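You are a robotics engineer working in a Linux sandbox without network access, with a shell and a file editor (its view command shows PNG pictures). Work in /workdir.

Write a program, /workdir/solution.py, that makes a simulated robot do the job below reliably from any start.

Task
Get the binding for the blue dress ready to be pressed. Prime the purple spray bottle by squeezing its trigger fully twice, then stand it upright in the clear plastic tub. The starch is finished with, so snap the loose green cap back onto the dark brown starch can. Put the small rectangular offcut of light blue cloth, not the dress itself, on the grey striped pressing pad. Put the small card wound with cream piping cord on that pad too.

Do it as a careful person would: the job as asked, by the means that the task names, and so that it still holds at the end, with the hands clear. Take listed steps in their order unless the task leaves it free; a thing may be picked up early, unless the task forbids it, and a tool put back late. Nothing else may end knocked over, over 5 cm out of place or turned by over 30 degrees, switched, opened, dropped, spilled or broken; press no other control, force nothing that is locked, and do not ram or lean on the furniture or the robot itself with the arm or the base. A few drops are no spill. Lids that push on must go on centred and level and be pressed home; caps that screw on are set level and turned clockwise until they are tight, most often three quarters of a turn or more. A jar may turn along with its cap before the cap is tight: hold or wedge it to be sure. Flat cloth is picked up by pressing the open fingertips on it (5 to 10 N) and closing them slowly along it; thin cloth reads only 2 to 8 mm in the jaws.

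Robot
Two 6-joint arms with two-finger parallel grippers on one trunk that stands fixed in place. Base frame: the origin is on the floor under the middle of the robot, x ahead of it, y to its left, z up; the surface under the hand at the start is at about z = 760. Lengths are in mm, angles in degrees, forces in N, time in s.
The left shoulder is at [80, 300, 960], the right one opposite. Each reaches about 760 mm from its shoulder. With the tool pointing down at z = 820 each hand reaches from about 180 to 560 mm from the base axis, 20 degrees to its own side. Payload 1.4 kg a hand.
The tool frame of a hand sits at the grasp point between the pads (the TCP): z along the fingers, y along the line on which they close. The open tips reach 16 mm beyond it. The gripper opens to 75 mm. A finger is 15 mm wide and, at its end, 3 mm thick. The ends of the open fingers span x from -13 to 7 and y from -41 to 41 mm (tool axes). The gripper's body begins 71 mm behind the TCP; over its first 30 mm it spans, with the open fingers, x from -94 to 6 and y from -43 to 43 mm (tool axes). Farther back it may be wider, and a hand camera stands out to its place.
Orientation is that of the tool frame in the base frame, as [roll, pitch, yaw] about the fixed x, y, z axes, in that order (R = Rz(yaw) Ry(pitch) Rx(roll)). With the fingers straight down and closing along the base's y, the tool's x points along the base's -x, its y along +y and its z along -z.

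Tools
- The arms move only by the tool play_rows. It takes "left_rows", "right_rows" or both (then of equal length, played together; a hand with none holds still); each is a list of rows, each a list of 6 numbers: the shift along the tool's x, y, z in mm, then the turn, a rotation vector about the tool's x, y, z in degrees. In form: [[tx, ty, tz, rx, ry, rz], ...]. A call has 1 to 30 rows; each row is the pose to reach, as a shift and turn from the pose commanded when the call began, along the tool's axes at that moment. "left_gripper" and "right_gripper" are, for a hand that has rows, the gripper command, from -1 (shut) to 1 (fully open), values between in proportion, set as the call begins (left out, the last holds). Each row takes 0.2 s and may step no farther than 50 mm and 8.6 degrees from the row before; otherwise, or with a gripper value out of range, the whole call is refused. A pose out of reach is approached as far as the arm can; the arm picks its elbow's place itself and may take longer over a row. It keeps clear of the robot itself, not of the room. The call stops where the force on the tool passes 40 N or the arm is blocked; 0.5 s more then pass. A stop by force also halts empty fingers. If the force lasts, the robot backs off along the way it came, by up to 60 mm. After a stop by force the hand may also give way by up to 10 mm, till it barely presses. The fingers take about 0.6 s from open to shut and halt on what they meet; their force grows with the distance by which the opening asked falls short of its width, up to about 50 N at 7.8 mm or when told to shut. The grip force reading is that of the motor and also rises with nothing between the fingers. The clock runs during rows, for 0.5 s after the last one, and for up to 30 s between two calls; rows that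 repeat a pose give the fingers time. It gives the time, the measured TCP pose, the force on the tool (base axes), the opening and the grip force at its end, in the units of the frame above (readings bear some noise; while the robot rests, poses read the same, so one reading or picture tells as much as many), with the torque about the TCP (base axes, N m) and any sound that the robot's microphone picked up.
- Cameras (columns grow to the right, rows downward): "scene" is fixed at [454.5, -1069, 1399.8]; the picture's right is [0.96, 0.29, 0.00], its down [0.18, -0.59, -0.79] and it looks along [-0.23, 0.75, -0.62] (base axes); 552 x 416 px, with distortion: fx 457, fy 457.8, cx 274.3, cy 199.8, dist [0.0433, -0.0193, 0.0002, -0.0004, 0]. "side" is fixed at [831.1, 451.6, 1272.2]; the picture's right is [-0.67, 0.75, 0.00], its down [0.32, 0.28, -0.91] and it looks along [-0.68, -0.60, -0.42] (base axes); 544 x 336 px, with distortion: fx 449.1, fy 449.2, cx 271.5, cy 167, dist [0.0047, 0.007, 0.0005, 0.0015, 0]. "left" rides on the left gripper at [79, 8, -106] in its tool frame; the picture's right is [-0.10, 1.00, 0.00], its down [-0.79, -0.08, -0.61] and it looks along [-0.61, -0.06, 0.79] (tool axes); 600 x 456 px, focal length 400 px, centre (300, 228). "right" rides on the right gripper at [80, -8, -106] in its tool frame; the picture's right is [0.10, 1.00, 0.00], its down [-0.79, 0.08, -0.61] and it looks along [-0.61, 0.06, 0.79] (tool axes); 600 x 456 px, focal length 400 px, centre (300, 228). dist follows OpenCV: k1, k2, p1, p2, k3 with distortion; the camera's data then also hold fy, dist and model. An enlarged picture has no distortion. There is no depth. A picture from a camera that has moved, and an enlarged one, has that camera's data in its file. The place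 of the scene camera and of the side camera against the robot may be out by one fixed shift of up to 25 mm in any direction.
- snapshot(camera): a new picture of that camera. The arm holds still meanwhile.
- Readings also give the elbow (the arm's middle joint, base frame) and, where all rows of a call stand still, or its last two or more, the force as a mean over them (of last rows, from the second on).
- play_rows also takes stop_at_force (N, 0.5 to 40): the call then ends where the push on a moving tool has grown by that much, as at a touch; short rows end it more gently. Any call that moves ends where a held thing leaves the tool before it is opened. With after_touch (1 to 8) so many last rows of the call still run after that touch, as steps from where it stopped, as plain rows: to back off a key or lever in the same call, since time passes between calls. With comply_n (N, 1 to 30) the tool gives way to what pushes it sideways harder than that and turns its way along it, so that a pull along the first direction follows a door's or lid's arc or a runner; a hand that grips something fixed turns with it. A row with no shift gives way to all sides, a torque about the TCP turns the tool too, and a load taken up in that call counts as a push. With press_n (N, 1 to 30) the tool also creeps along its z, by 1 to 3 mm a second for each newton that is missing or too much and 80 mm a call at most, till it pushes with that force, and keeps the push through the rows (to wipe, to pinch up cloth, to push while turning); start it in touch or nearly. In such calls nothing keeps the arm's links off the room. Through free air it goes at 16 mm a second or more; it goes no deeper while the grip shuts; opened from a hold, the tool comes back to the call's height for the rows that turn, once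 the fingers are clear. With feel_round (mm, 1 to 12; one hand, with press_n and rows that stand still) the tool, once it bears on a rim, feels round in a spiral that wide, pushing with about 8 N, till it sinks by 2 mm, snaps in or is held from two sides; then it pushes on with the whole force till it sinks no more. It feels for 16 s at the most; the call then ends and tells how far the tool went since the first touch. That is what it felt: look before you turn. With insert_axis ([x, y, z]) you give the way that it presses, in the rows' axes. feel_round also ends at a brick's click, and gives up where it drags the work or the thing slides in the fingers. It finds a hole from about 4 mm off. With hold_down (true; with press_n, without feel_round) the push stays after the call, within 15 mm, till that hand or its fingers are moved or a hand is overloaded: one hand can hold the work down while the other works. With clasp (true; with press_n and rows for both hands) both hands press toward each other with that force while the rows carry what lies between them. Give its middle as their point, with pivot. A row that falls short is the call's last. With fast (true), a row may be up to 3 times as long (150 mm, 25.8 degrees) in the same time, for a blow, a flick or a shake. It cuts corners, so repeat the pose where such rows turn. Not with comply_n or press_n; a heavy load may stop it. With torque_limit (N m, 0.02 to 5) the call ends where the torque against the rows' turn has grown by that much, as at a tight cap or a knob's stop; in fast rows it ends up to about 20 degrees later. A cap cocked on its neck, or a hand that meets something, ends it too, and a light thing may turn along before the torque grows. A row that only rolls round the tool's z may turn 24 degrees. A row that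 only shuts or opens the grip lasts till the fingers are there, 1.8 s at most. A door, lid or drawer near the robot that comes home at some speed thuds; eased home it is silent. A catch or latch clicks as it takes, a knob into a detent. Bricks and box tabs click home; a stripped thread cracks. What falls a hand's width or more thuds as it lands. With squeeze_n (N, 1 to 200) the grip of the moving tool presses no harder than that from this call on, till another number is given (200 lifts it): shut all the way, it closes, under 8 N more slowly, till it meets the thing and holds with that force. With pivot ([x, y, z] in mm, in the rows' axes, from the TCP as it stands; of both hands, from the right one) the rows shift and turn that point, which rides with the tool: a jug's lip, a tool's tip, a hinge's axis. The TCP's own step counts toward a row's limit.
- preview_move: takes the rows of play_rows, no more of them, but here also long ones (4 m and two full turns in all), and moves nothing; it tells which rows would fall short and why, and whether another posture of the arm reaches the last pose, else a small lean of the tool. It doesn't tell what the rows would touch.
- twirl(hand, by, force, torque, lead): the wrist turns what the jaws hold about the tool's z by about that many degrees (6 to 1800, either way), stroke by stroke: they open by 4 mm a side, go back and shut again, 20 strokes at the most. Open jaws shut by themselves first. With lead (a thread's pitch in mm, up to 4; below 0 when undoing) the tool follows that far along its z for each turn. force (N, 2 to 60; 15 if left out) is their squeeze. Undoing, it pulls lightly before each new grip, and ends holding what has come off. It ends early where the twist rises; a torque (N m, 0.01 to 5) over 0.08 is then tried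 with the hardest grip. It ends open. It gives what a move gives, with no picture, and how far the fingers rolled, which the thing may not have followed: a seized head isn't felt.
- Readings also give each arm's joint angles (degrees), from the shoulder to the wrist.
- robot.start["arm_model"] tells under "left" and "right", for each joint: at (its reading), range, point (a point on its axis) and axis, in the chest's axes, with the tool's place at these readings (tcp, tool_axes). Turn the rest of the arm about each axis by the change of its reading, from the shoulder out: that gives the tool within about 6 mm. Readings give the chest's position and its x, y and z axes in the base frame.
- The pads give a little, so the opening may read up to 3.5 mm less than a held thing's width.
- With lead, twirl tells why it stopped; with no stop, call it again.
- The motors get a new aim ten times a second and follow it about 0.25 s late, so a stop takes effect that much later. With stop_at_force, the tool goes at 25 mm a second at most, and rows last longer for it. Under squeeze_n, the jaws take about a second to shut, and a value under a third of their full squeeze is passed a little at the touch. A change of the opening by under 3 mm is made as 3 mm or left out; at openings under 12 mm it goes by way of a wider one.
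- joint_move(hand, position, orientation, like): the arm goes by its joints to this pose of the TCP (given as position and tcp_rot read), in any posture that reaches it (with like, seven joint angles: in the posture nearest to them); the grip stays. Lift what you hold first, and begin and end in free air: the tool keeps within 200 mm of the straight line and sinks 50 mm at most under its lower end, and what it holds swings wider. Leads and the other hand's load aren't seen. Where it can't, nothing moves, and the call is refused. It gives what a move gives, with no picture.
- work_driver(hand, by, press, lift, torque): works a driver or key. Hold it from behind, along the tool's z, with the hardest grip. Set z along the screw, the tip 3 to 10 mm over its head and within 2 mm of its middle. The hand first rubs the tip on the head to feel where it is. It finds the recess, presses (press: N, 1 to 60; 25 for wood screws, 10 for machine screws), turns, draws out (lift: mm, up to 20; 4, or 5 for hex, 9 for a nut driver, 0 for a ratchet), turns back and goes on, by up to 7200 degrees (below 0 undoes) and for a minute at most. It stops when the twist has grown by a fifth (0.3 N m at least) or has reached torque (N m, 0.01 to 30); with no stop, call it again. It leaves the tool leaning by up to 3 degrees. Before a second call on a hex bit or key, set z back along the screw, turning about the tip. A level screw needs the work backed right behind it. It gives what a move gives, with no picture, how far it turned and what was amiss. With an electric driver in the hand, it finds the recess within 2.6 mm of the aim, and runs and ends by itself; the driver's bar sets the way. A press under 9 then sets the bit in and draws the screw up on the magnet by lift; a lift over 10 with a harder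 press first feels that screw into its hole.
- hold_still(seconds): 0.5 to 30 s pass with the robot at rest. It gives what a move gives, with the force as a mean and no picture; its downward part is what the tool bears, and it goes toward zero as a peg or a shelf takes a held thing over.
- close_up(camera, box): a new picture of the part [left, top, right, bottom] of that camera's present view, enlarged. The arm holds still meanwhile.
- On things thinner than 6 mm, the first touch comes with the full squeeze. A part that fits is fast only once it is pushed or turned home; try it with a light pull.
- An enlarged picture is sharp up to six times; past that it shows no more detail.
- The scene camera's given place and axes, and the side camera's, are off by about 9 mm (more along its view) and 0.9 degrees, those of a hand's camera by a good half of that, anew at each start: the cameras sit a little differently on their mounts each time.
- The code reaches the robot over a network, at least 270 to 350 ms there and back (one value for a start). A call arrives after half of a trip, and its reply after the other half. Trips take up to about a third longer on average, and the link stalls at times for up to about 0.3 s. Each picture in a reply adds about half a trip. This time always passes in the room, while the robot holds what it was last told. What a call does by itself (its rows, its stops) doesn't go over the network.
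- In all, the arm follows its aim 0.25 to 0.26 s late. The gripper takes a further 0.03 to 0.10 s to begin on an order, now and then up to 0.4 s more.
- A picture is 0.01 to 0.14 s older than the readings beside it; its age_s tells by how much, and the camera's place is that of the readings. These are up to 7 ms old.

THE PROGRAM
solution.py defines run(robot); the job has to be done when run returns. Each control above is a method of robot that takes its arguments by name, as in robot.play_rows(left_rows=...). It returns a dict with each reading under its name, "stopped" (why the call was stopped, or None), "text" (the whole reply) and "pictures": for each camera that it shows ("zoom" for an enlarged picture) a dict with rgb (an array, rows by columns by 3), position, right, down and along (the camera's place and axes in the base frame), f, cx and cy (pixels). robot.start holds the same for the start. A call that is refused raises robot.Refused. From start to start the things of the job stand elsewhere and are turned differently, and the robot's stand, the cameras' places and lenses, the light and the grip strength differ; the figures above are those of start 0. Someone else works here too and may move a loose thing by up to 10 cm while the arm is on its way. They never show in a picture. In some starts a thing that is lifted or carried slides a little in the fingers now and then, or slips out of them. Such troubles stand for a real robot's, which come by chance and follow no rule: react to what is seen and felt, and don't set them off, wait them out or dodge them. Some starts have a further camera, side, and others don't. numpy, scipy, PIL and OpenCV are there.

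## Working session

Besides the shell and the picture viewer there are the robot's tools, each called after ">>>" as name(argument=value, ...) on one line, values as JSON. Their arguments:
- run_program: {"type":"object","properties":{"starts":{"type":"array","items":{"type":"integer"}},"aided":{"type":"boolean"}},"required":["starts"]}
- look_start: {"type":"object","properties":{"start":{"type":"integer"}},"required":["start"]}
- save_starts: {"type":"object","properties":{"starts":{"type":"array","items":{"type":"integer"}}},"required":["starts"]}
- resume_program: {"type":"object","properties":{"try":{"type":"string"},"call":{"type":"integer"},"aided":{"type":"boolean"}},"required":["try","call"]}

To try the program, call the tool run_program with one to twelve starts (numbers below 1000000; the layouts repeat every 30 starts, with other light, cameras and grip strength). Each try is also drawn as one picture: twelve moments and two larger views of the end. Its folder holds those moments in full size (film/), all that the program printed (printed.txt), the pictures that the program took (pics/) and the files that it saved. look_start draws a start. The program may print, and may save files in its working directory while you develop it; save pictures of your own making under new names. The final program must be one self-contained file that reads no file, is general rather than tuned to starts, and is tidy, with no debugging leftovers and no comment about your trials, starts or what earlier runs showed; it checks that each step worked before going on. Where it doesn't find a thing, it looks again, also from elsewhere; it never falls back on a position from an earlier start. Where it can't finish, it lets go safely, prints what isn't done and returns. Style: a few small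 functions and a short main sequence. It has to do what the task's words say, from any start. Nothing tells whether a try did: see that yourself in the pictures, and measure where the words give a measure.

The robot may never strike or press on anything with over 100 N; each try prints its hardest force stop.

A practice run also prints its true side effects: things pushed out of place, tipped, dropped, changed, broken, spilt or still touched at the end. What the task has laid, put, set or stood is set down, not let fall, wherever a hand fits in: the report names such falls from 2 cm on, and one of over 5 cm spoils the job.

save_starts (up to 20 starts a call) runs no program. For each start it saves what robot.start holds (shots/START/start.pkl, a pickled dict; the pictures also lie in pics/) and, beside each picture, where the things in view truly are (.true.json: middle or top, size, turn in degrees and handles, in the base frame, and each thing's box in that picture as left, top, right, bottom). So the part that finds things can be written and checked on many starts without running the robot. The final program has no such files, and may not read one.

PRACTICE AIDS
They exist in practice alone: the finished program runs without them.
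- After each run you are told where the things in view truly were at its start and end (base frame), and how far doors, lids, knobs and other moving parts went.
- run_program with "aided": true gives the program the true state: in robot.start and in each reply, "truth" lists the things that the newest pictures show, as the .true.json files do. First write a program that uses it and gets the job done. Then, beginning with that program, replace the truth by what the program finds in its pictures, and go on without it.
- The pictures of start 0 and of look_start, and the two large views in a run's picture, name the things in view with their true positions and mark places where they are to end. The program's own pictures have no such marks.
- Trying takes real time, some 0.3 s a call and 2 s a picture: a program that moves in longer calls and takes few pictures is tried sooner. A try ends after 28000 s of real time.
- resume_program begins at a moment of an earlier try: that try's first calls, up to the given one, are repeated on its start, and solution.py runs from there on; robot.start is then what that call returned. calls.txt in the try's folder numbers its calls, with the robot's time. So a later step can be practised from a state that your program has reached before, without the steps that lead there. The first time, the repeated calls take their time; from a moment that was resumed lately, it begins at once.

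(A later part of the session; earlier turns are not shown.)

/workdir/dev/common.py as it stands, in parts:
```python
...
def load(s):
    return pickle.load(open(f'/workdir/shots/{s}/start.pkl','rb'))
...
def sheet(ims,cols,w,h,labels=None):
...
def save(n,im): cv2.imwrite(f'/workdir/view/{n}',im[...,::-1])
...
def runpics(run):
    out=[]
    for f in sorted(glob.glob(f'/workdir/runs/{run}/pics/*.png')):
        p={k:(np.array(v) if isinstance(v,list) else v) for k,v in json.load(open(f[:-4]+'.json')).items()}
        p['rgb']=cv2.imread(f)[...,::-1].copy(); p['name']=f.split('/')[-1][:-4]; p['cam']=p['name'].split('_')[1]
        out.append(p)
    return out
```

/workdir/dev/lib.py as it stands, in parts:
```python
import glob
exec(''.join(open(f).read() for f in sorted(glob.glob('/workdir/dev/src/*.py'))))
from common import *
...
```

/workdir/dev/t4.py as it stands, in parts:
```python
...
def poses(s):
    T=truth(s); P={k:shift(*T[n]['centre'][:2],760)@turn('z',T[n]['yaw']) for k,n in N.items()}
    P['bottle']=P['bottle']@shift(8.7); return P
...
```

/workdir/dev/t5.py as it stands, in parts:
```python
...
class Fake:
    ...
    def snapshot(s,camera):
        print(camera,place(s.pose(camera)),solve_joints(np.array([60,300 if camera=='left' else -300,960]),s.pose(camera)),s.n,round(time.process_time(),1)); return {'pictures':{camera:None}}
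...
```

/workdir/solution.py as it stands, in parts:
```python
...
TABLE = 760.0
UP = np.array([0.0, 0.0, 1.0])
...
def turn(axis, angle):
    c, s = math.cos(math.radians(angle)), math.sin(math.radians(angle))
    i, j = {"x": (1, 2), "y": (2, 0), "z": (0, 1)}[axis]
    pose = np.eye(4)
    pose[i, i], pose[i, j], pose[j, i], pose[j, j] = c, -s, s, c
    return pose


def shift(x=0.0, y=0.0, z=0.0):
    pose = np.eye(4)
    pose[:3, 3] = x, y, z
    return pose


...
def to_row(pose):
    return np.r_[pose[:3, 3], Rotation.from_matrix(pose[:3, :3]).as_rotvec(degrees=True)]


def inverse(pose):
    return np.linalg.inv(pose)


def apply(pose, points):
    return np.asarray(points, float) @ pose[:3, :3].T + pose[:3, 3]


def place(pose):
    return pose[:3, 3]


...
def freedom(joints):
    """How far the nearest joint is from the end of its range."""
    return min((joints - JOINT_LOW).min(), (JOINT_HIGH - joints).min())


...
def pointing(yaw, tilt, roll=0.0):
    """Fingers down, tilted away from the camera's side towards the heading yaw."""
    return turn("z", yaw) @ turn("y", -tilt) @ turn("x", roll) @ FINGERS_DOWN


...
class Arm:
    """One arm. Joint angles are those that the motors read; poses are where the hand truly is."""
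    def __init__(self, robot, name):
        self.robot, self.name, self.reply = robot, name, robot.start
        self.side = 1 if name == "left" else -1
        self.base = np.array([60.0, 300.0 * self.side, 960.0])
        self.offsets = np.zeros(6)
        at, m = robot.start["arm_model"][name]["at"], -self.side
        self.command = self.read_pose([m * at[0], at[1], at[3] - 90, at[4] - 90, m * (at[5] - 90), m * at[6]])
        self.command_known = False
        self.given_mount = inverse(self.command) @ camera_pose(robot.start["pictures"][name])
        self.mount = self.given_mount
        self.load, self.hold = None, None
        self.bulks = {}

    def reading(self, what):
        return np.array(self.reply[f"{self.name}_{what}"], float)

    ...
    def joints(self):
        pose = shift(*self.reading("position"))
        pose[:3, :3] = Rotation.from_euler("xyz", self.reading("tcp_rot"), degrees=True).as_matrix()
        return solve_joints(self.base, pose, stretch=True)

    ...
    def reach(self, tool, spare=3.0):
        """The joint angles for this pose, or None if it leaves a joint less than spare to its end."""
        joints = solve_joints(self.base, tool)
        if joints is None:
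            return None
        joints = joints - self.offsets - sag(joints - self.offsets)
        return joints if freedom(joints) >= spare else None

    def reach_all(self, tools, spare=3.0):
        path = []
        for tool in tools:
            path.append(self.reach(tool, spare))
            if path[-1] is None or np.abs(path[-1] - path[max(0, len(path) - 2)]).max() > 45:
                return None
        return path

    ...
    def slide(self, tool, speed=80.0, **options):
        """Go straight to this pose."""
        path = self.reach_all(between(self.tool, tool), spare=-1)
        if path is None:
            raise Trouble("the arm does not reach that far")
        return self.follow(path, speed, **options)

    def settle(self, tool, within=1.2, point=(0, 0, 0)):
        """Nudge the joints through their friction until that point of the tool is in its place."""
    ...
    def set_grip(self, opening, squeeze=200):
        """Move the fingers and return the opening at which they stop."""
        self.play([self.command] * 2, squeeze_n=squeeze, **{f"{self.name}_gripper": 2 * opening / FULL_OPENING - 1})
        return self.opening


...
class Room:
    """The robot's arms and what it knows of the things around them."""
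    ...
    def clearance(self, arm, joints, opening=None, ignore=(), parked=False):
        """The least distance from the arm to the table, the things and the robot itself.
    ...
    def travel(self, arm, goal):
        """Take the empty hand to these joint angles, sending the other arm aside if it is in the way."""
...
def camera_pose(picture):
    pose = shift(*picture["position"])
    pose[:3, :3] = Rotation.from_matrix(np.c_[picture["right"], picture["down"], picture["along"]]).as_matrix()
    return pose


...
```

View /workdir/view/s.png

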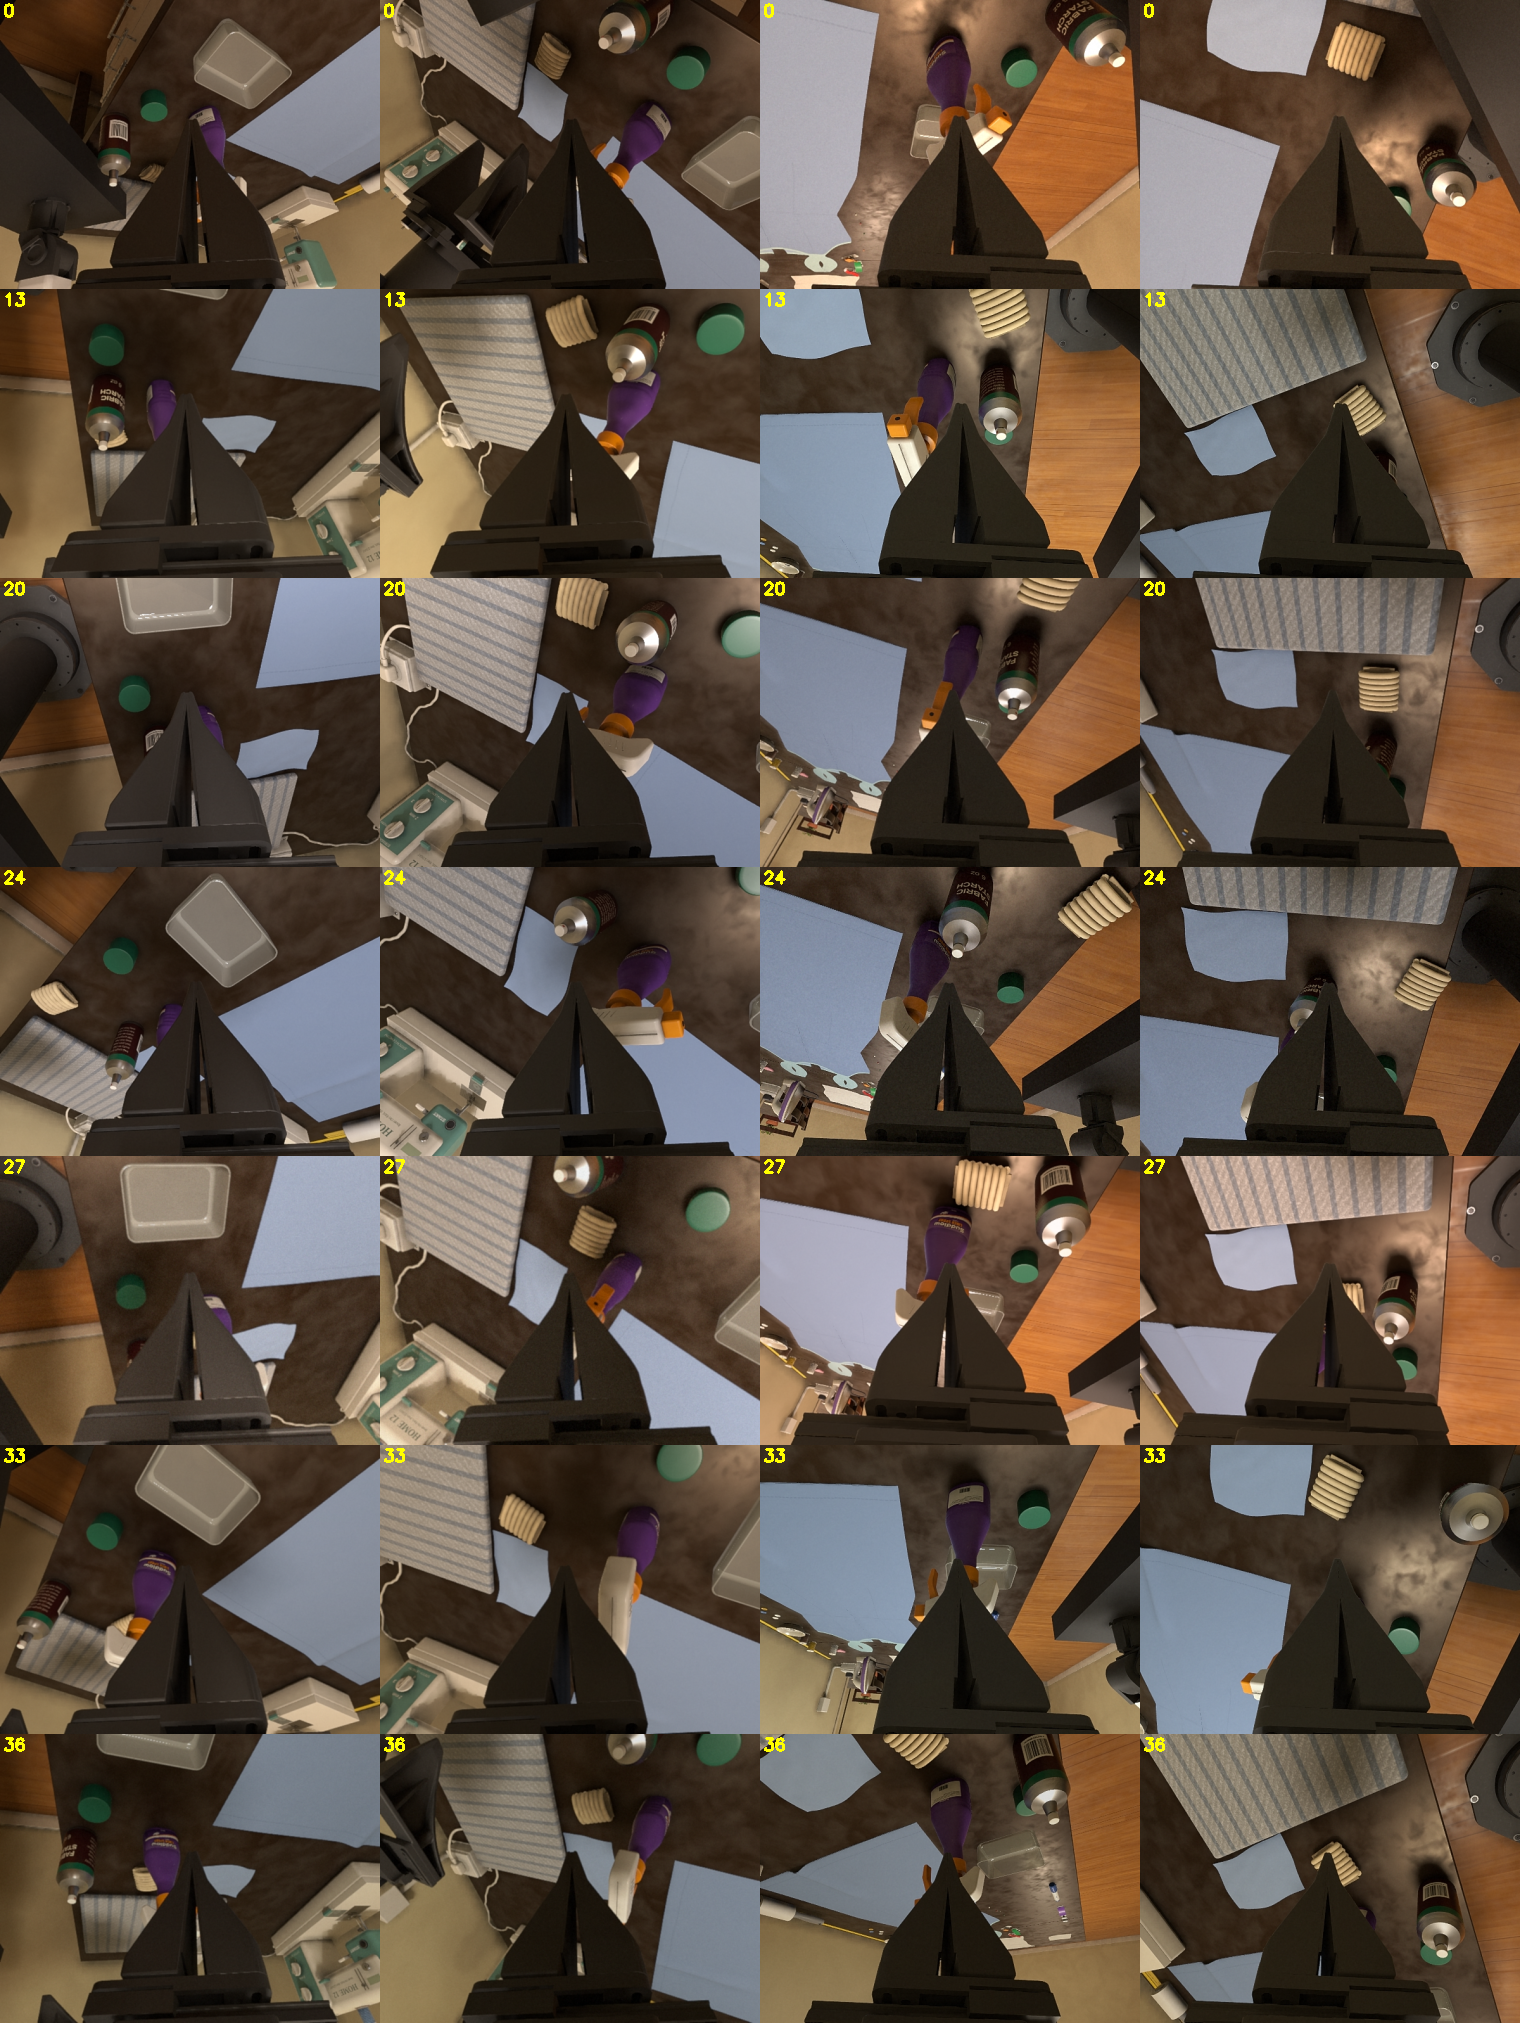

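```bash
cd /workdir/dev && cat > src/80_handle.py <<'E'
# ---------------------------------------------------------------- taking and setting down

STANDOFF = 65.0


def backed_off(tool, by=STANDOFF):
    return tool @ shift(z=-by)


def strain(room, arm, tool, opening, ignore, lift=0.0):
    """The cost of reaching in to this pose: low where the joints and the hand have room, else infinite."""
    path = arm.reach_all([backed_off(tool), backed_off(tool, STANDOFF / 2), tool, shift(z=lift) @ tool])
    if path is None:
        return math.inf
    gap = min(room.clearance(arm, joints, opening, ignore, parked=True) for joints in path)
    spare = min(freedom(joints) for joints in path)
    return math.inf if gap < 3 else 100 / min(gap, 30) + 60 / min(spare, 25)


E
cat > mk.py <<'E'
import sys,glob,pickle,numpy as np
src=''.join(open(f).read() for f in sorted(glob.glob('/workdir/dev/src/*.py')))
if len(sys.argv)>1:
    C={}
    for f in glob.glob('/workdir/runs/009_start*/errs.pkl'):
        d=pickle.load(open(f.replace('errs','cal'),'rb'))
        C[round(float(d['start']['pictures']['scene']['position'][0]))]=[(o.round(4).tolist(),m.round(6).tolist()) for o,m in pickle.load(open(f,'rb'))]
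    src+='\nCAL='+repr(C)+'\n'+''.join(open('/workdir/dev/'+f).read() for f in sys.argv[1:])
open('/workdir/solution.py','w').write(src.rstrip()+'\n')
E
cat > x_aid.py <<'E'
import pickle,traceback
np.set_printoptions(precision=1,suppress=True,linewidth=190)
NAMES={'bottle':'small spray bottle','can':'starch can','cap':'starch can cap','card':'card of piping cord','tub':'notions tub','pad':'pressing pad'}
LOG=[];TRUE={}
def say(*a): print(*a,file=open('log.txt','a'))
def learn(room,reply):
    for t in reply['truth']:
        if 'centre' in t: TRUE[t['name']]=t
    for k,n in NAMES.items():
        t=TRUE[n]; room.poses[k]=shift(*t['centre'][:2],t['foot_top_z'][0])@turn('z',t.get('yaw',0))@shift(8.7*(k=='bottle'))
def peek(room,cam): learn(room,room.robot.snapshot(camera=cam))
def zoom(room,X,half=130):
    p=room.robot.start['pictures']['scene']; s=apply(inverse(camera_pose(p)),X); u=np.array([p['cx'],p['cy']])+p['f']*s[:2]/s[2]; h=p['f']*half/s[2]
    learn(room,room.robot.close_up(camera='scene',box=[int(v) for v in np.clip(np.r_[u-h,u+h],0,[551,415]*2)]))
_play=Arm.play
def play(self,commands,**o):
    r=_play(self,commands,**o); LOG.append(dict(hand=self.name,cmd=self.command,known=self.command_known,q=self.motors,o=o,r={k:v for k,v in self.reply.items() if k!='truth'})); return r
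Arm.play=play
def run(robot):
    room=Room(robot); learn(room,robot.start); room.floor=TABLE
    for a,(o,m) in zip(room.arms,CAL[round(float(robot.start['pictures']['scene']['position'][0]))]): a.offsets,a.mount=np.array(o),np.array(m)
    try: trial(room)
    except Exception: say(traceback.format_exc())
    pickle.dump(LOG,open('log.pkl','wb'))
E
cat > x_sq.py <<'E'
def trial(room):
    B=room.poses['bottle']; opts=[]
    for arm in room.arms:
        for side in (1,-1):
            for tilt in (-45,-52,-60,-70,80,88):
                g=shift(-15,0,142)@pointing(90*side,tilt)@shift(-7,0,0) if tilt<0 else shift(-15,0,137)@pointing(90*side,tilt)@shift(0,0,-7)
                opts.append((strain(room,arm,B@g,75,('bottle',)),arm.name,side,tilt,g))
    opts.sort(key=lambda o:o[0]); say([(round(o[0],1),*o[1:4]) for o in opts if o[0]<1e9])
    c,h,side,tilt,g=opts[0]; arm=room.arms[h=='right']; tool=B@g
    if c>1e9: return
    room.travel(arm,arm.reach(backed_off(tool))); peek(room,h)
    arm.settle(backed_off(tool)); arm.slide(tool,60); arm.settle(tool); say('miss',to_row(inverse(tool)@arm.tool)); peek(room,h)
    def rep(l): t=TRUE['small spray bottle']; say(l,arm.opening,arm.reading('grip_force'),TRUE['small spray bottle trigger']['now'],t['centre'],t['yaw'],t['tilt'],arm.reply.get('sound'))
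    for w in (62,58,54,50,44):
        arm.set_grip(w,30); peek(room,h); rep(w)
    zoom(room,place(B)+120*UP)
    arm.set_grip(75,30); peek(room,h); rep('open')
    for f in (7,15,25,45):
        arm.set_grip(0,f); peek(room,h); rep(f'F{f}')
    say(arm.reply['text'][:200])
    arm.set_grip(75,30); arm.slide(backed_off(tool)); peek(room,h); rep('end')
E
python mk.py x_aid.py x_sq.py
```

```text
(no output)
```

>>> run_program(starts=[0,9,13,20,24,27], aided=true)

```text
start 0: the program ran to its end; ended at 38 s after 32 calls; force stops 0; side effects: none; picture: runs/010_start0/film.png
truly, at the start (base frame, mm): small spray bottle middle [378.0, -247.0, 861.0], turned 22.0 degrees; small spray bottle trigger middle [350.0, -258.0, 918.0], turned to -0.0 degrees (shut 0.0, open 20.0); notions tub top [453.0, -127.0, 764.0], turned -49.0 degrees; starch can middle [223.0, -211.0, 823.0], turned 21.0 degrees; blue offcut middle [355.0, -501.0, 761.0], its own corners [[251.0, -482.0, 761.0], [372.0, -596.0, 767.0], [451.0, -527.0, 760.0], [330.0, -411.0, 760.0]], 100% lying open; pressing pad top [122.0, -560.0, 781.0], turned -45.0 degrees; card of piping cord middle [250.0, -399.0, 775.0], turned 129.0 degrees; spray button middle [223.0, -211.0, 891.0], slid to -0.0 (shut 0.0, open 2.0); starch can cap middle [304.0, -177.0, 777.0], turned -135.0 degrees; notions tub middle [453.0, -127.0, 785.0], turned -45.0 degrees; pressing pad middle [122.0, -560.0, 772.0], turned -45.0 degrees; marker pen middle [636.0, 142.0, 769.0], turned -135.0 degrees
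truly, at the end (base frame, mm): small spray bottle middle [378.0, -247.0, 861.0], turned 19.0 degrees; small spray bottle trigger middle [350.0, -257.0, 918.0], turned to -0.0 degrees (shut 0.0, open 20.0); notions tub top [453.0, -127.0, 764.0], turned -49.0 degrees; starch can middle [223.0, -211.0, 823.0], turned 21.0 degrees; blue offcut middle [355.0, -501.0, 761.0], its own corners [[251.0, -482.0, 761.0], [372.0, -596.0, 767.0], [451.0, -527.0, 760.0], [330.0, -411.0, 760.0]], 100% lying open; pressing pad top [122.0, -560.0, 781.0], turned -45.0 degrees; card of piping cord middle [250.0, -399.0, 775.0], turned 129.0 degrees; starch can cap middle [304.0, -177.0, 777.0], turned -135.0 degrees; spray button middle [223.0, -211.0, 891.0], slid to -0.0 (shut 0.0, open 2.0); notions tub middle [453.0, -127.0, 785.0], turned -45.0 degrees; pressing pad middle [122.0, -560.0, 772.0], turned -45.0 degrees; marker pen middle [636.0, 142.0, 769.0], turned -135.0 degrees
truly, parts that move: small spray bottle trigger turns from 0 (shut) to 20 (open) degrees: -0 at the start, -0 to -0 on the way, -0 at the end; spray button slides from 0 (shut) to 2 (open) mm: -0 at the start, -0 to -0 on the way, -0 at the end

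start 9: the program ran to its end; ended at 36 s after 33 calls; force stops 0; side effects: none; picture: runs/010_start9/film.png
truly, at the start (base frame, mm): small spray bottle middle [512.0, 62.0, 861.0], turned 142.0 degrees; small spray bottle trigger middle [536.0, 44.0, 918.0], turned to -0.0 degrees (shut 0.0, open 20.0); notions tub top [460.0, 280.0, 764.0], turned -4.0 degrees; starch can middle [383.0, 58.0, 823.0], turned -88.0 degrees; blue offcut middle [655.0, -54.0, 761.0], its own corners [[568.0, -114.0, 761.0], [735.0, -109.0, 767.0], [741.0, -4.0, 760.0], [574.0, -7.0, 760.0]], 100% lying open; pressing pad top [533.0, -260.0, 781.0], turned 0.0 degrees; card of piping cord middle [450.0, -50.0, 775.0], turned 11.0 degrees; spray button middle [383.0, 58.0, 891.0], slid to -0.0 (shut 0.0, open 2.0); starch can cap middle [390.0, 140.0, 777.0], turned -90.0 degrees; notions tub middle [460.0, 280.0, 785.0], turned 0.0 degrees; pressing pad middle [533.0, -260.0, 772.0], turned 0.0 degrees
truly, at the end (base frame, mm): small spray bottle middle [511.0, 61.0, 861.0], turned 127.0 degrees; small spray bottle trigger middle [529.0, 37.0, 918.0], turned to -0.0 degrees (shut 0.0, open 20.0); notions tub top [460.0, 280.0, 764.0], turned -4.0 degrees; starch can middle [383.0, 58.0, 823.0], turned -88.0 degrees; blue offcut middle [655.0, -54.0, 761.0], its own corners [[568.0, -114.0, 761.0], [735.0, -109.0, 767.0], [741.0, -4.0, 760.0], [574.0, -7.0, 760.0]], 100% lying open; pressing pad top [533.0, -260.0, 781.0], turned 0.0 degrees; card of piping cord middle [450.0, -50.0, 775.0], turned 11.0 degrees; spray button middle [383.0, 58.0, 891.0], slid to -0.0 (shut 0.0, open 2.0); starch can cap middle [390.0, 140.0, 777.0], turned -90.0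 degrees; pressing pad middle [533.0, -260.0, 772.0], turned 0.0 degrees; notions tub middle [460.0, 280.0, 785.0], turned 0.0 degrees; top desk pedestal drawer middle [623.0, -40.0, 503.0], slid to 0.0 (shut 0.0, open 455.0)
truly, parts that move: small spray bottle trigger turns from 0 (shut) to 20 (open) degrees: -0 at the start, -0 to 20 on the way, -0 at the end; spray button slides from 0 (shut) to 2 (open) mm: -0 at the start, -0 to -0 on the way, -0 at the end; top desk pedestal drawer slides from 0 (shut) to 455 (open) mm: 0 at the start, 0 to 0 on the way, 0 at the end

start 13: the program ran to its end; ended at 38 s after 33 calls; force stops 0; side effects: none; picture: runs/010_start13/film.png
truly, at the start (base frame, mm): small spray bottle middle [477.0, -59.0, 861.0], turned 91.0 degrees; small spray bottle trigger middle [478.0, -89.0, 918.0], turned to -0.0 degrees (shut 0.0, open 20.0); notions tub top [460.0, 180.0, 764.0], turned -4.0 degrees; starch can middle [391.0, -41.0, 823.0], turned 152.0 degrees; blue offcut middle [655.0, -154.0, 761.0], its own corners [[568.0, -214.0, 761.0], [735.0, -209.0, 767.0], [741.0, -104.0, 760.0], [574.0, -107.0, 760.0]], 100% lying open; pressing pad top [533.0, -360.0, 781.0], turned 0.0 degrees; card of piping cord middle [389.0, -147.0, 775.0], turned -72.0 degrees; spray button middle [391.0, -41.0, 891.0], slid to -0.0 (shut 0.0, open 2.0); starch can cap middle [390.0, 40.0, 777.0], turned -90.0 degrees; notions tub middle [460.0, 180.0, 785.0], turned 0.0 degrees; pressing pad middle [533.0, -360.0, 772.0], turned 0.0 degrees
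truly, at the end (base frame, mm): small spray bottle middle [475.0, -57.0, 861.0], turned 73.0 degrees; small spray bottle trigger middle [466.0, -86.0, 918.0], turned to -0.0 degrees (shut 0.0, open 20.0); notions tub top [460.0, 180.0, 764.0], turned -4.0 degrees; starch can middle [391.0, -41.0, 823.0], turned 152.0 degrees; blue offcut middle [655.0, -154.0, 761.0], its own corners [[568.0, -214.0, 761.0], [735.0, -209.0, 767.0], [741.0, -104.0, 760.0], [574.0, -107.0, 760.0]], 100% lying open; pressing pad top [533.0, -360.0, 781.0], turned 0.0 degrees; card of piping cord middle [389.0, -147.0, 775.0], turned -72.0 degrees; spray button middle [391.0, -41.0, 891.0], slid to -0.0 (shut 0.0, open 2.0); starch can cap middle [390.0, 40.0, 777.0], turned -90.0 degrees; notions tub middle [460.0, 180.0, 785.0], turned 0.0 degrees; pressing pad middle [533.0, -360.0, 772.0], turned 0.0 degrees
truly, parts that move: small spray bottle trigger turns from 0 (shut) to 20 (open) degrees: -0 at the start, -0 to 20 on the way, -0 at the end; spray button slides from 0 (shut) to 2 (open) mm: -0 at the start, -0 to -0 on the way, -0 at the end

start 20: the program ran to its end; ended at 42 s after 34 calls; force stops 0; side effects: none; picture: runs/010_start20/film.png
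truly, at the start (base frame, mm): small spray bottle middle [495.0, 55.0, 861.0], turned 99.0 degrees; small spray bottle trigger middle [499.0, 25.0, 918.0], turned to -0.0 degrees (shut 0.0, open 20.0); notions tub top [460.0, 280.0, 764.0], turned -4.0 degrees; starch can middle [415.0, 44.0, 823.0], turned 71.0 degrees; blue offcut middle [655.0, -54.0, 761.0], its own corners [[568.0, -114.0, 761.0], [735.0, -109.0, 767.0], [741.0, -4.0, 760.0], [574.0, -7.0, 760.0]], 100% lying open; pressing pad top [533.0, -260.0, 781.0], turned 0.0 degrees; card of piping cord middle [422.0, -61.0, 775.0], turned 91.0 degrees; spray button middle [415.0, 44.0, 891.0], slid to -0.0 (shut 0.0, open 2.0); starch can cap middle [390.0, 140.0, 777.0], turned -90.0 degrees; notions tub middle [460.0, 280.0, 785.0], turned 0.0 degrees; pressing pad middle [533.0, -260.0, 772.0], turned 0.0 degrees
truly, at the end (base frame, mm): small spray bottle middle [491.0, 47.0, 861.0], turned 79.0 degrees; small spray bottle trigger middle [485.0, 18.0, 918.0], turned to -0.0 degrees (shut 0.0, open 20.0); notions tub top [460.0, 280.0, 764.0], turned -4.0 degrees; starch can middle [415.0, 44.0, 823.0], turned 71.0 degrees; blue offcut middle [655.0, -54.0, 761.0], its own corners [[568.0, -114.0, 761.0], [735.0, -109.0, 767.0], [741.0, -4.0, 760.0], [574.0, -7.0, 760.0]], 100% lying open; pressing pad top [533.0, -260.0, 781.0], turned 0.0 degrees; card of piping cord middle [422.0, -61.0, 775.0], turned 91.0 degrees; spray button middle [415.0, 44.0, 891.0], slid to -0.0 (shut 0.0, open 2.0); starch can cap middle [390.0, 140.0, 777.0], turned -90.0 degrees; notions tub middle [460.0, 280.0, 785.0], turned 0.0 degrees; pressing pad middle [533.0, -260.0, 772.0], turned 0.0 degrees
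truly, parts that move: small spray bottle trigger turns from 0 (shut) to 20 (open) degrees: -0 at the start, -0 to 20 on the way, -0 at the end; spray button slides from 0 (shut) to 2 (open) mm: -0 at the start, -0 to -0 on the way, -0 at the end; top desk pedestal drawer slides from 0 (shut) to 455 (open) mm: 0 at the start, 0 to 0 on the way, 0 at the end

start 24: the program ran to its end; ended at 36 s after 32 calls; force stops 0; side effects: none; picture: runs/010_start24/film.png
truly, at the start (base frame, mm): small spray bottle middle [481.0, 104.0, 861.0], turned -43.0 degrees; small spray bottle trigger middle [460.0, 125.0, 918.0], turned to -0.0 degrees (shut 0.0, open 20.0); notions tub top [410.0, 280.0, 764.0], turned -4.0 degrees; starch can middle [461.0, 1.0, 823.0], turned -1.0 degrees; blue offcut middle [605.0, -54.0, 761.0], its own corners [[518.0, -114.0, 761.0], [685.0, -109.0, 767.0], [691.0, -4.0, 760.0], [524.0, -7.0, 760.0]], 100% lying open; pressing pad top [483.0, -260.0, 781.0], turned 0.0 degrees; card of piping cord middle [311.0, -29.0, 775.0], turned -110.0 degrees; starch can cap middle [340.0, 140.0, 777.0], turned -90.0 degrees; spray button middle [461.0, 1.0, 891.0], slid to -0.0 (shut 0.0, open 2.0); notions tub middle [410.0, 280.0, 785.0], turned 0.0 degrees; pressing pad middle [483.0, -260.0, 772.0], turned 0.0 degrees
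truly, at the end (base frame, mm): small spray bottle middle [475.0, 107.0, 861.0], turned -31.0 degrees; small spray bottle trigger middle [449.0, 122.0, 918.0], turned to -0.0 degrees (shut 0.0, open 20.0); notions tub top [410.0, 280.0, 764.0], turned -4.0 degrees; starch can middle [461.0, 1.0, 823.0], turned -1.0 degrees; blue offcut middle [605.0, -54.0, 761.0], its own corners [[518.0, -114.0, 761.0], [685.0, -109.0, 767.0], [691.0, -4.0, 760.0], [524.0, -7.0, 760.0]], 100% lying open; pressing pad top [483.0, -260.0, 781.0], turned 0.0 degrees; card of piping cord middle [311.0, -29.0, 775.0], turned -110.0 degrees; spray button middle [461.0, 1.0, 891.0], slid to -0.0 (shut 0.0, open 2.0); starch can cap middle [340.0, 140.0, 777.0], turned -90.0 degrees; notions tub middle [410.0, 280.0, 785.0], turned 0.0 degrees; pressing pad middle [483.0, -260.0, 772.0], turned 0.0 degrees
truly, parts that move: small spray bottle trigger turns from 0 (shut) to 20 (open) degrees: -0 at the start, -0 to 20 on the way, -0 at the end; spray button slides from 0 (shut) to 2 (open) mm: -0 at the start, -0 to -0 on the way, -0 at the end; top desk pedestal drawer slides from 0 (shut) to 455 (open) mm: 0 at the start, 0 to 0 on the way, 0 at the end

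start 27: the program ran to its end; ended at 39 s after 34 calls; force stops 0; side effects: none; picture: runs/010_start27/film.png
truly, at the start (base frame, mm): small spray bottle middle [511.0, 36.0, 861.0], turned -5.0 degrees; small spray bottle trigger middle [481.0, 38.0, 918.0], turned to -0.0 degrees (shut 0.0, open 20.0); notions tub top [460.0, 230.0, 764.0], turned -4.0 degrees; starch can middle [394.0, -53.0, 823.0], turned -91.0 degrees; blue offcut middle [655.0, -104.0, 761.0], its own corners [[568.0, -164.0, 761.0], [735.0, -159.0, 767.0], [741.0, -54.0, 760.0], [574.0, -57.0, 760.0]], 100% lying open; pressing pad top [533.0, -310.0, 781.0], turned 0.0 degrees; card of piping cord middle [486.0, -34.0, 775.0], turned 180.0 degrees; spray button middle [394.0, -53.0, 891.0], slid to -0.0 (shut 0.0, open 2.0); marker pen middle [400.0, 550.0, 769.0], turned -90.0 degrees; starch can cap middle [390.0, 90.0, 777.0], turned -90.0 degrees; pressing pad middle [533.0, -310.0, 772.0], turned 0.0 degrees; notions tub middle [460.0, 230.0, 785.0], turned 0.0 degrees; purple clip jaw middle [400.0, 748.0, 772.0], turned to -0.0 degrees (shut 0.0, open 32.0); fabric clip middle [400.0, 747.0, 764.0], turned -90.0 degrees
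truly, at the end (base frame, mm): small spray bottle middle [499.0, 33.0, 861.0], turned 6.0 degrees; small spray bottle trigger middle [469.0, 30.0, 918.0], turned to -0.0 degrees (shut 0.0, open 20.0); notions tub top [460.0, 230.0, 764.0], turned -4.0 degrees; starch can middle [394.0, -53.0, 823.0], turned -91.0 degrees; blue offcut middle [655.0, -104.0, 761.0], its own corners [[568.0, -164.0, 761.0], [735.0, -159.0, 767.0], [741.0, -54.0, 760.0], [574.0, -57.0, 760.0]], 100% lying open; pressing pad top [533.0, -310.0, 781.0], turned 0.0 degrees; card of piping cord middle [486.0, -34.0, 775.0], turned 180.0 degrees; spray button middle [394.0, -53.0, 891.0], slid to -0.0 (shut 0.0, open 2.0); starch can cap middle [390.0, 90.0, 777.0], turned -90.0 degrees; marker pen middle [400.0, 550.0, 769.0], turned -90.0 degrees; notions tub middle [460.0, 230.0, 785.0], turned 0.0 degrees; pressing pad middle [533.0, -310.0, 772.0], turned 0.0 degrees; purple clip jaw middle [400.0, 748.0, 772.0], turned to -0.0 degrees (shut 0.0, open 32.0); fabric clip middle [400.0, 747.0, 764.0], turned -90.0 degrees; top desk pedestal drawer middle [623.0, -90.0, 503.0], slid to 0.0 (shut 0.0, open 455.0)
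truly, parts that move: small spray bottle trigger turns from 0 (shut) to 20 (open) degrees: -0 at the start, -0 to 20 on the way, -0 at the end; spray button slides from 0 (shut) to 2 (open) mm: -0 at the start, -0 to -0 on the way, -0 at the end; purple clip jaw turns from 0 (shut) to 32 (open) degrees: -0 at the start, -0 to -0 on the way, -0 at the end; top desk pedestal drawer slides from 0 (shut) to 455 (open) mm: 0 at the start, 0 to 0 on the way, 0 at the end
```

```bash
cd /workdir/dev && for s in 0 9 13 20 24 27; do head -13 ../runs/010_start$s/log.txt | sed 's/ None//;s/\.0//g' | tr '\n' '|'; echo; done; cat > v3.py <<'E'
from common import *
import sys
ims=[];L=[]
for s in sys.argv[2].split(','):
    P=runpics(f'{sys.argv[1]}_start{s}'); P=[p for p in P if not p['name'].startswith('000')]
    for k in sys.argv[3].split(','):
        if int(k)<len(P): ims.append(P[int(k)]['rgb']); L.append(f'{s}:{k}')
w=int(sys.argv[4]) if len(sys.argv)>4 else 360
save('s.png',sheet(ims,min(len(sys.argv[3].split(',')),1800//w) if len(sys.argv)<6 else int(sys.argv[5]),w,int(w*.76),L))
E
python v3.py 010 0,9,13,20,24,27 1,6,7,12 340
```

```text
[(5.9, 'left', -1, 80), (np.float64(6.6), 'right', 1, -45), (np.float64(7.2), 'right', 1, -52), (np.float64(8.9), 'right', 1, -60), (np.float64(13.8), 'left', -1, 88)]|miss [-0.5  0.7 -0.  -0.1 -0.  -0. ]|62 62.9 0.4 -0 [377, -250, 861] 25 1|58 58 0.3 -0 [377, -250, 861] 24 1|54 54.2 0.4 -0 [377, -250, 861] 24 1|50 50.2 0.4 -0 [377, -250, 861] 24 1|44 44.3 0.4 -0 [378, -249, 861] 23 0|open 75 0.1 -0 [376, -249, 861] 22 1|F7 32.9 5.5 -0 [378, -247, 861] 22 0|F15 32.5 14.6 -0 [378, -247, 861] 22 0|F25 32.5 24.5 -0 [378, -247, 861] 22 0|F45 32.5 48.6 -0 [378, -247, 861] 22 0|clock: 32.8|
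[(6.4, 'right', -1, 80), (np.float64(23), 'right', -1, 88)]|miss [ 0.7 -0.2 -0.1 -0.   0.   0.3]|62 61.2 6.4 3.6 [513, 65, 862] 137 2|58 57.6 9.1 10 [514, 64, 862] 136 2|54 54.7 11.5 15.7 [515, 63, 862] 136 2|50 52.3 23.2 20 [515, 62, 862] 136 2|44 52.3 28.6 20 [515, 62, 862] 136 2|open 74.9 0.1 -0 [510, 65, 862] 132 2|F7 61.7 7.4 3.3 [511, 63, 862] 129 2|F15 58.8 9.9 8.8 [512, 62, 862] 129 2|F25 53 23.6 20 [512, 61, 862] 128 2|F45 52.6 45.8 20 [512, 61, 862] 128 2|clock: 31|
[(16.5, 'left', -1, 80), (16.5, 'right', -1, 80)]|miss [ 0.9 -0.5 -0.2  0.1  0.1  0. ]|62 62.8 5.3 -0 [483, -57, 862] 87 4|58 59.2 7.6 6.8 [484, -58, 863] 87 4|54 55.6 10 13.1 [484, -60, 863] 87 4|50 52 13.3 20 [484, -61, 863] 87 4|44 51.6 27.6 20 [484, -61, 863] 87 4|open 74.8 0 -0 [482, -56, 863] 82 4|F7 61.6 7.5 3.7 [480, -57, 862] 79 3|F15 58.4 9.6 9.5 [480, -58, 863] 79 3|F25 52.8 15.2 20 [480, -60, 863] 78 4|F45 52.8 44.9 20 [480, -60, 863] 78 4|clock: 33|
[(16.6, 'right', -1, 80), (16.6, 'left', -1, 80)]|miss [ 0.1  0.7 -0.4 -0.2 -0.  -0.2]|62 61.2 6.7 3.3 [498, 55, 862] 96 2|58 57.8 9.1 9.5 [498, 54, 862] 96 2|54 55 10.7 15 [498, 52, 862] 96 2|50 52.3 25.6 20 [498, 51, 862] 96 2|44 52.1 32.1 20 [498, 51, 862] 96 2|open 74.9 0.1 -0 [496, 51, 862] 90 1|F7 61.4 6.3 3.1 [493, 54, 862] 85 1|F15 58.8 9.4 8.3 [493, 53, 862] 84 2|F25 53 16.8 20 [493, 50, 862] 83 2|F45 52.8 41.1 20 [493, 50, 862] 83 3|clock: 36.4|
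[(12.4, 'right', 1, 80)]|miss [ 0.1 -1.  -0.4  0.2 -0.1 -0. ]|62 62.9 4.7 -0 [490, 111, 863] -40 6|58 59.4 8 6.6 [489, 112, 863] -40 6|54 55.4 11.1 14.2 [487, 114, 863] -40 7|50 52.4 13.2 20 [486, 115, 863] -40 7|44 52.1 30.5 20 [486, 115, 863] -40 7|open 75 0.1 -0 [489, 110, 864] -36 7|F7 61 6.5 3 [486, 111, 863] -34 6|F15 58.2 9.5 8.3 [485, 112, 863] -34 7|F25 52.2 18.2 20 [483, 114, 864] -34 7|F45 51.8 41.2 20 [483, 114, 864] -34 7|clock: 31.4|
[(np.float64(6.5), 'right', 1, 80), (np.float64(6.7), 'left', 1, -45), (np.float64(6.7), 'left', 1, -52), (np.float64(6.9), 'left', 1, -60), (np.float64(8.1), 'left', 1, -70), (np.float64(9.7), 'right', 1, 88), (np.float64(25.9), 'left', -1, 80)]|miss [ 0.6 -0.5 -0.8  0.   0.   0.2]|62 63.2 5.9 0.2 [510, 47, 862] -2 7|58 58.1 9 9.3 [508, 48, 862] -2 7|54 55.4 11.8 14.8 [507, 48, 863] -2 7|50 52.6 23.1 20 [505, 48, 863] -2 7|44 52.6 31.7 20 [505, 48, 863] -2 7|open 75.1 0.1 -0 [512, 47, 863] 0 8|F7 61.4 6.3 3 [507, 45, 863] 1 6|F15 57.1 10 10.7 [505, 45, 863] 1 6|F25 52 21.2 20 [503, 46, 863] 2 7|F45 51.8 41.8 20 [502, 46, 863] 2 7|clock: 33.9|
```

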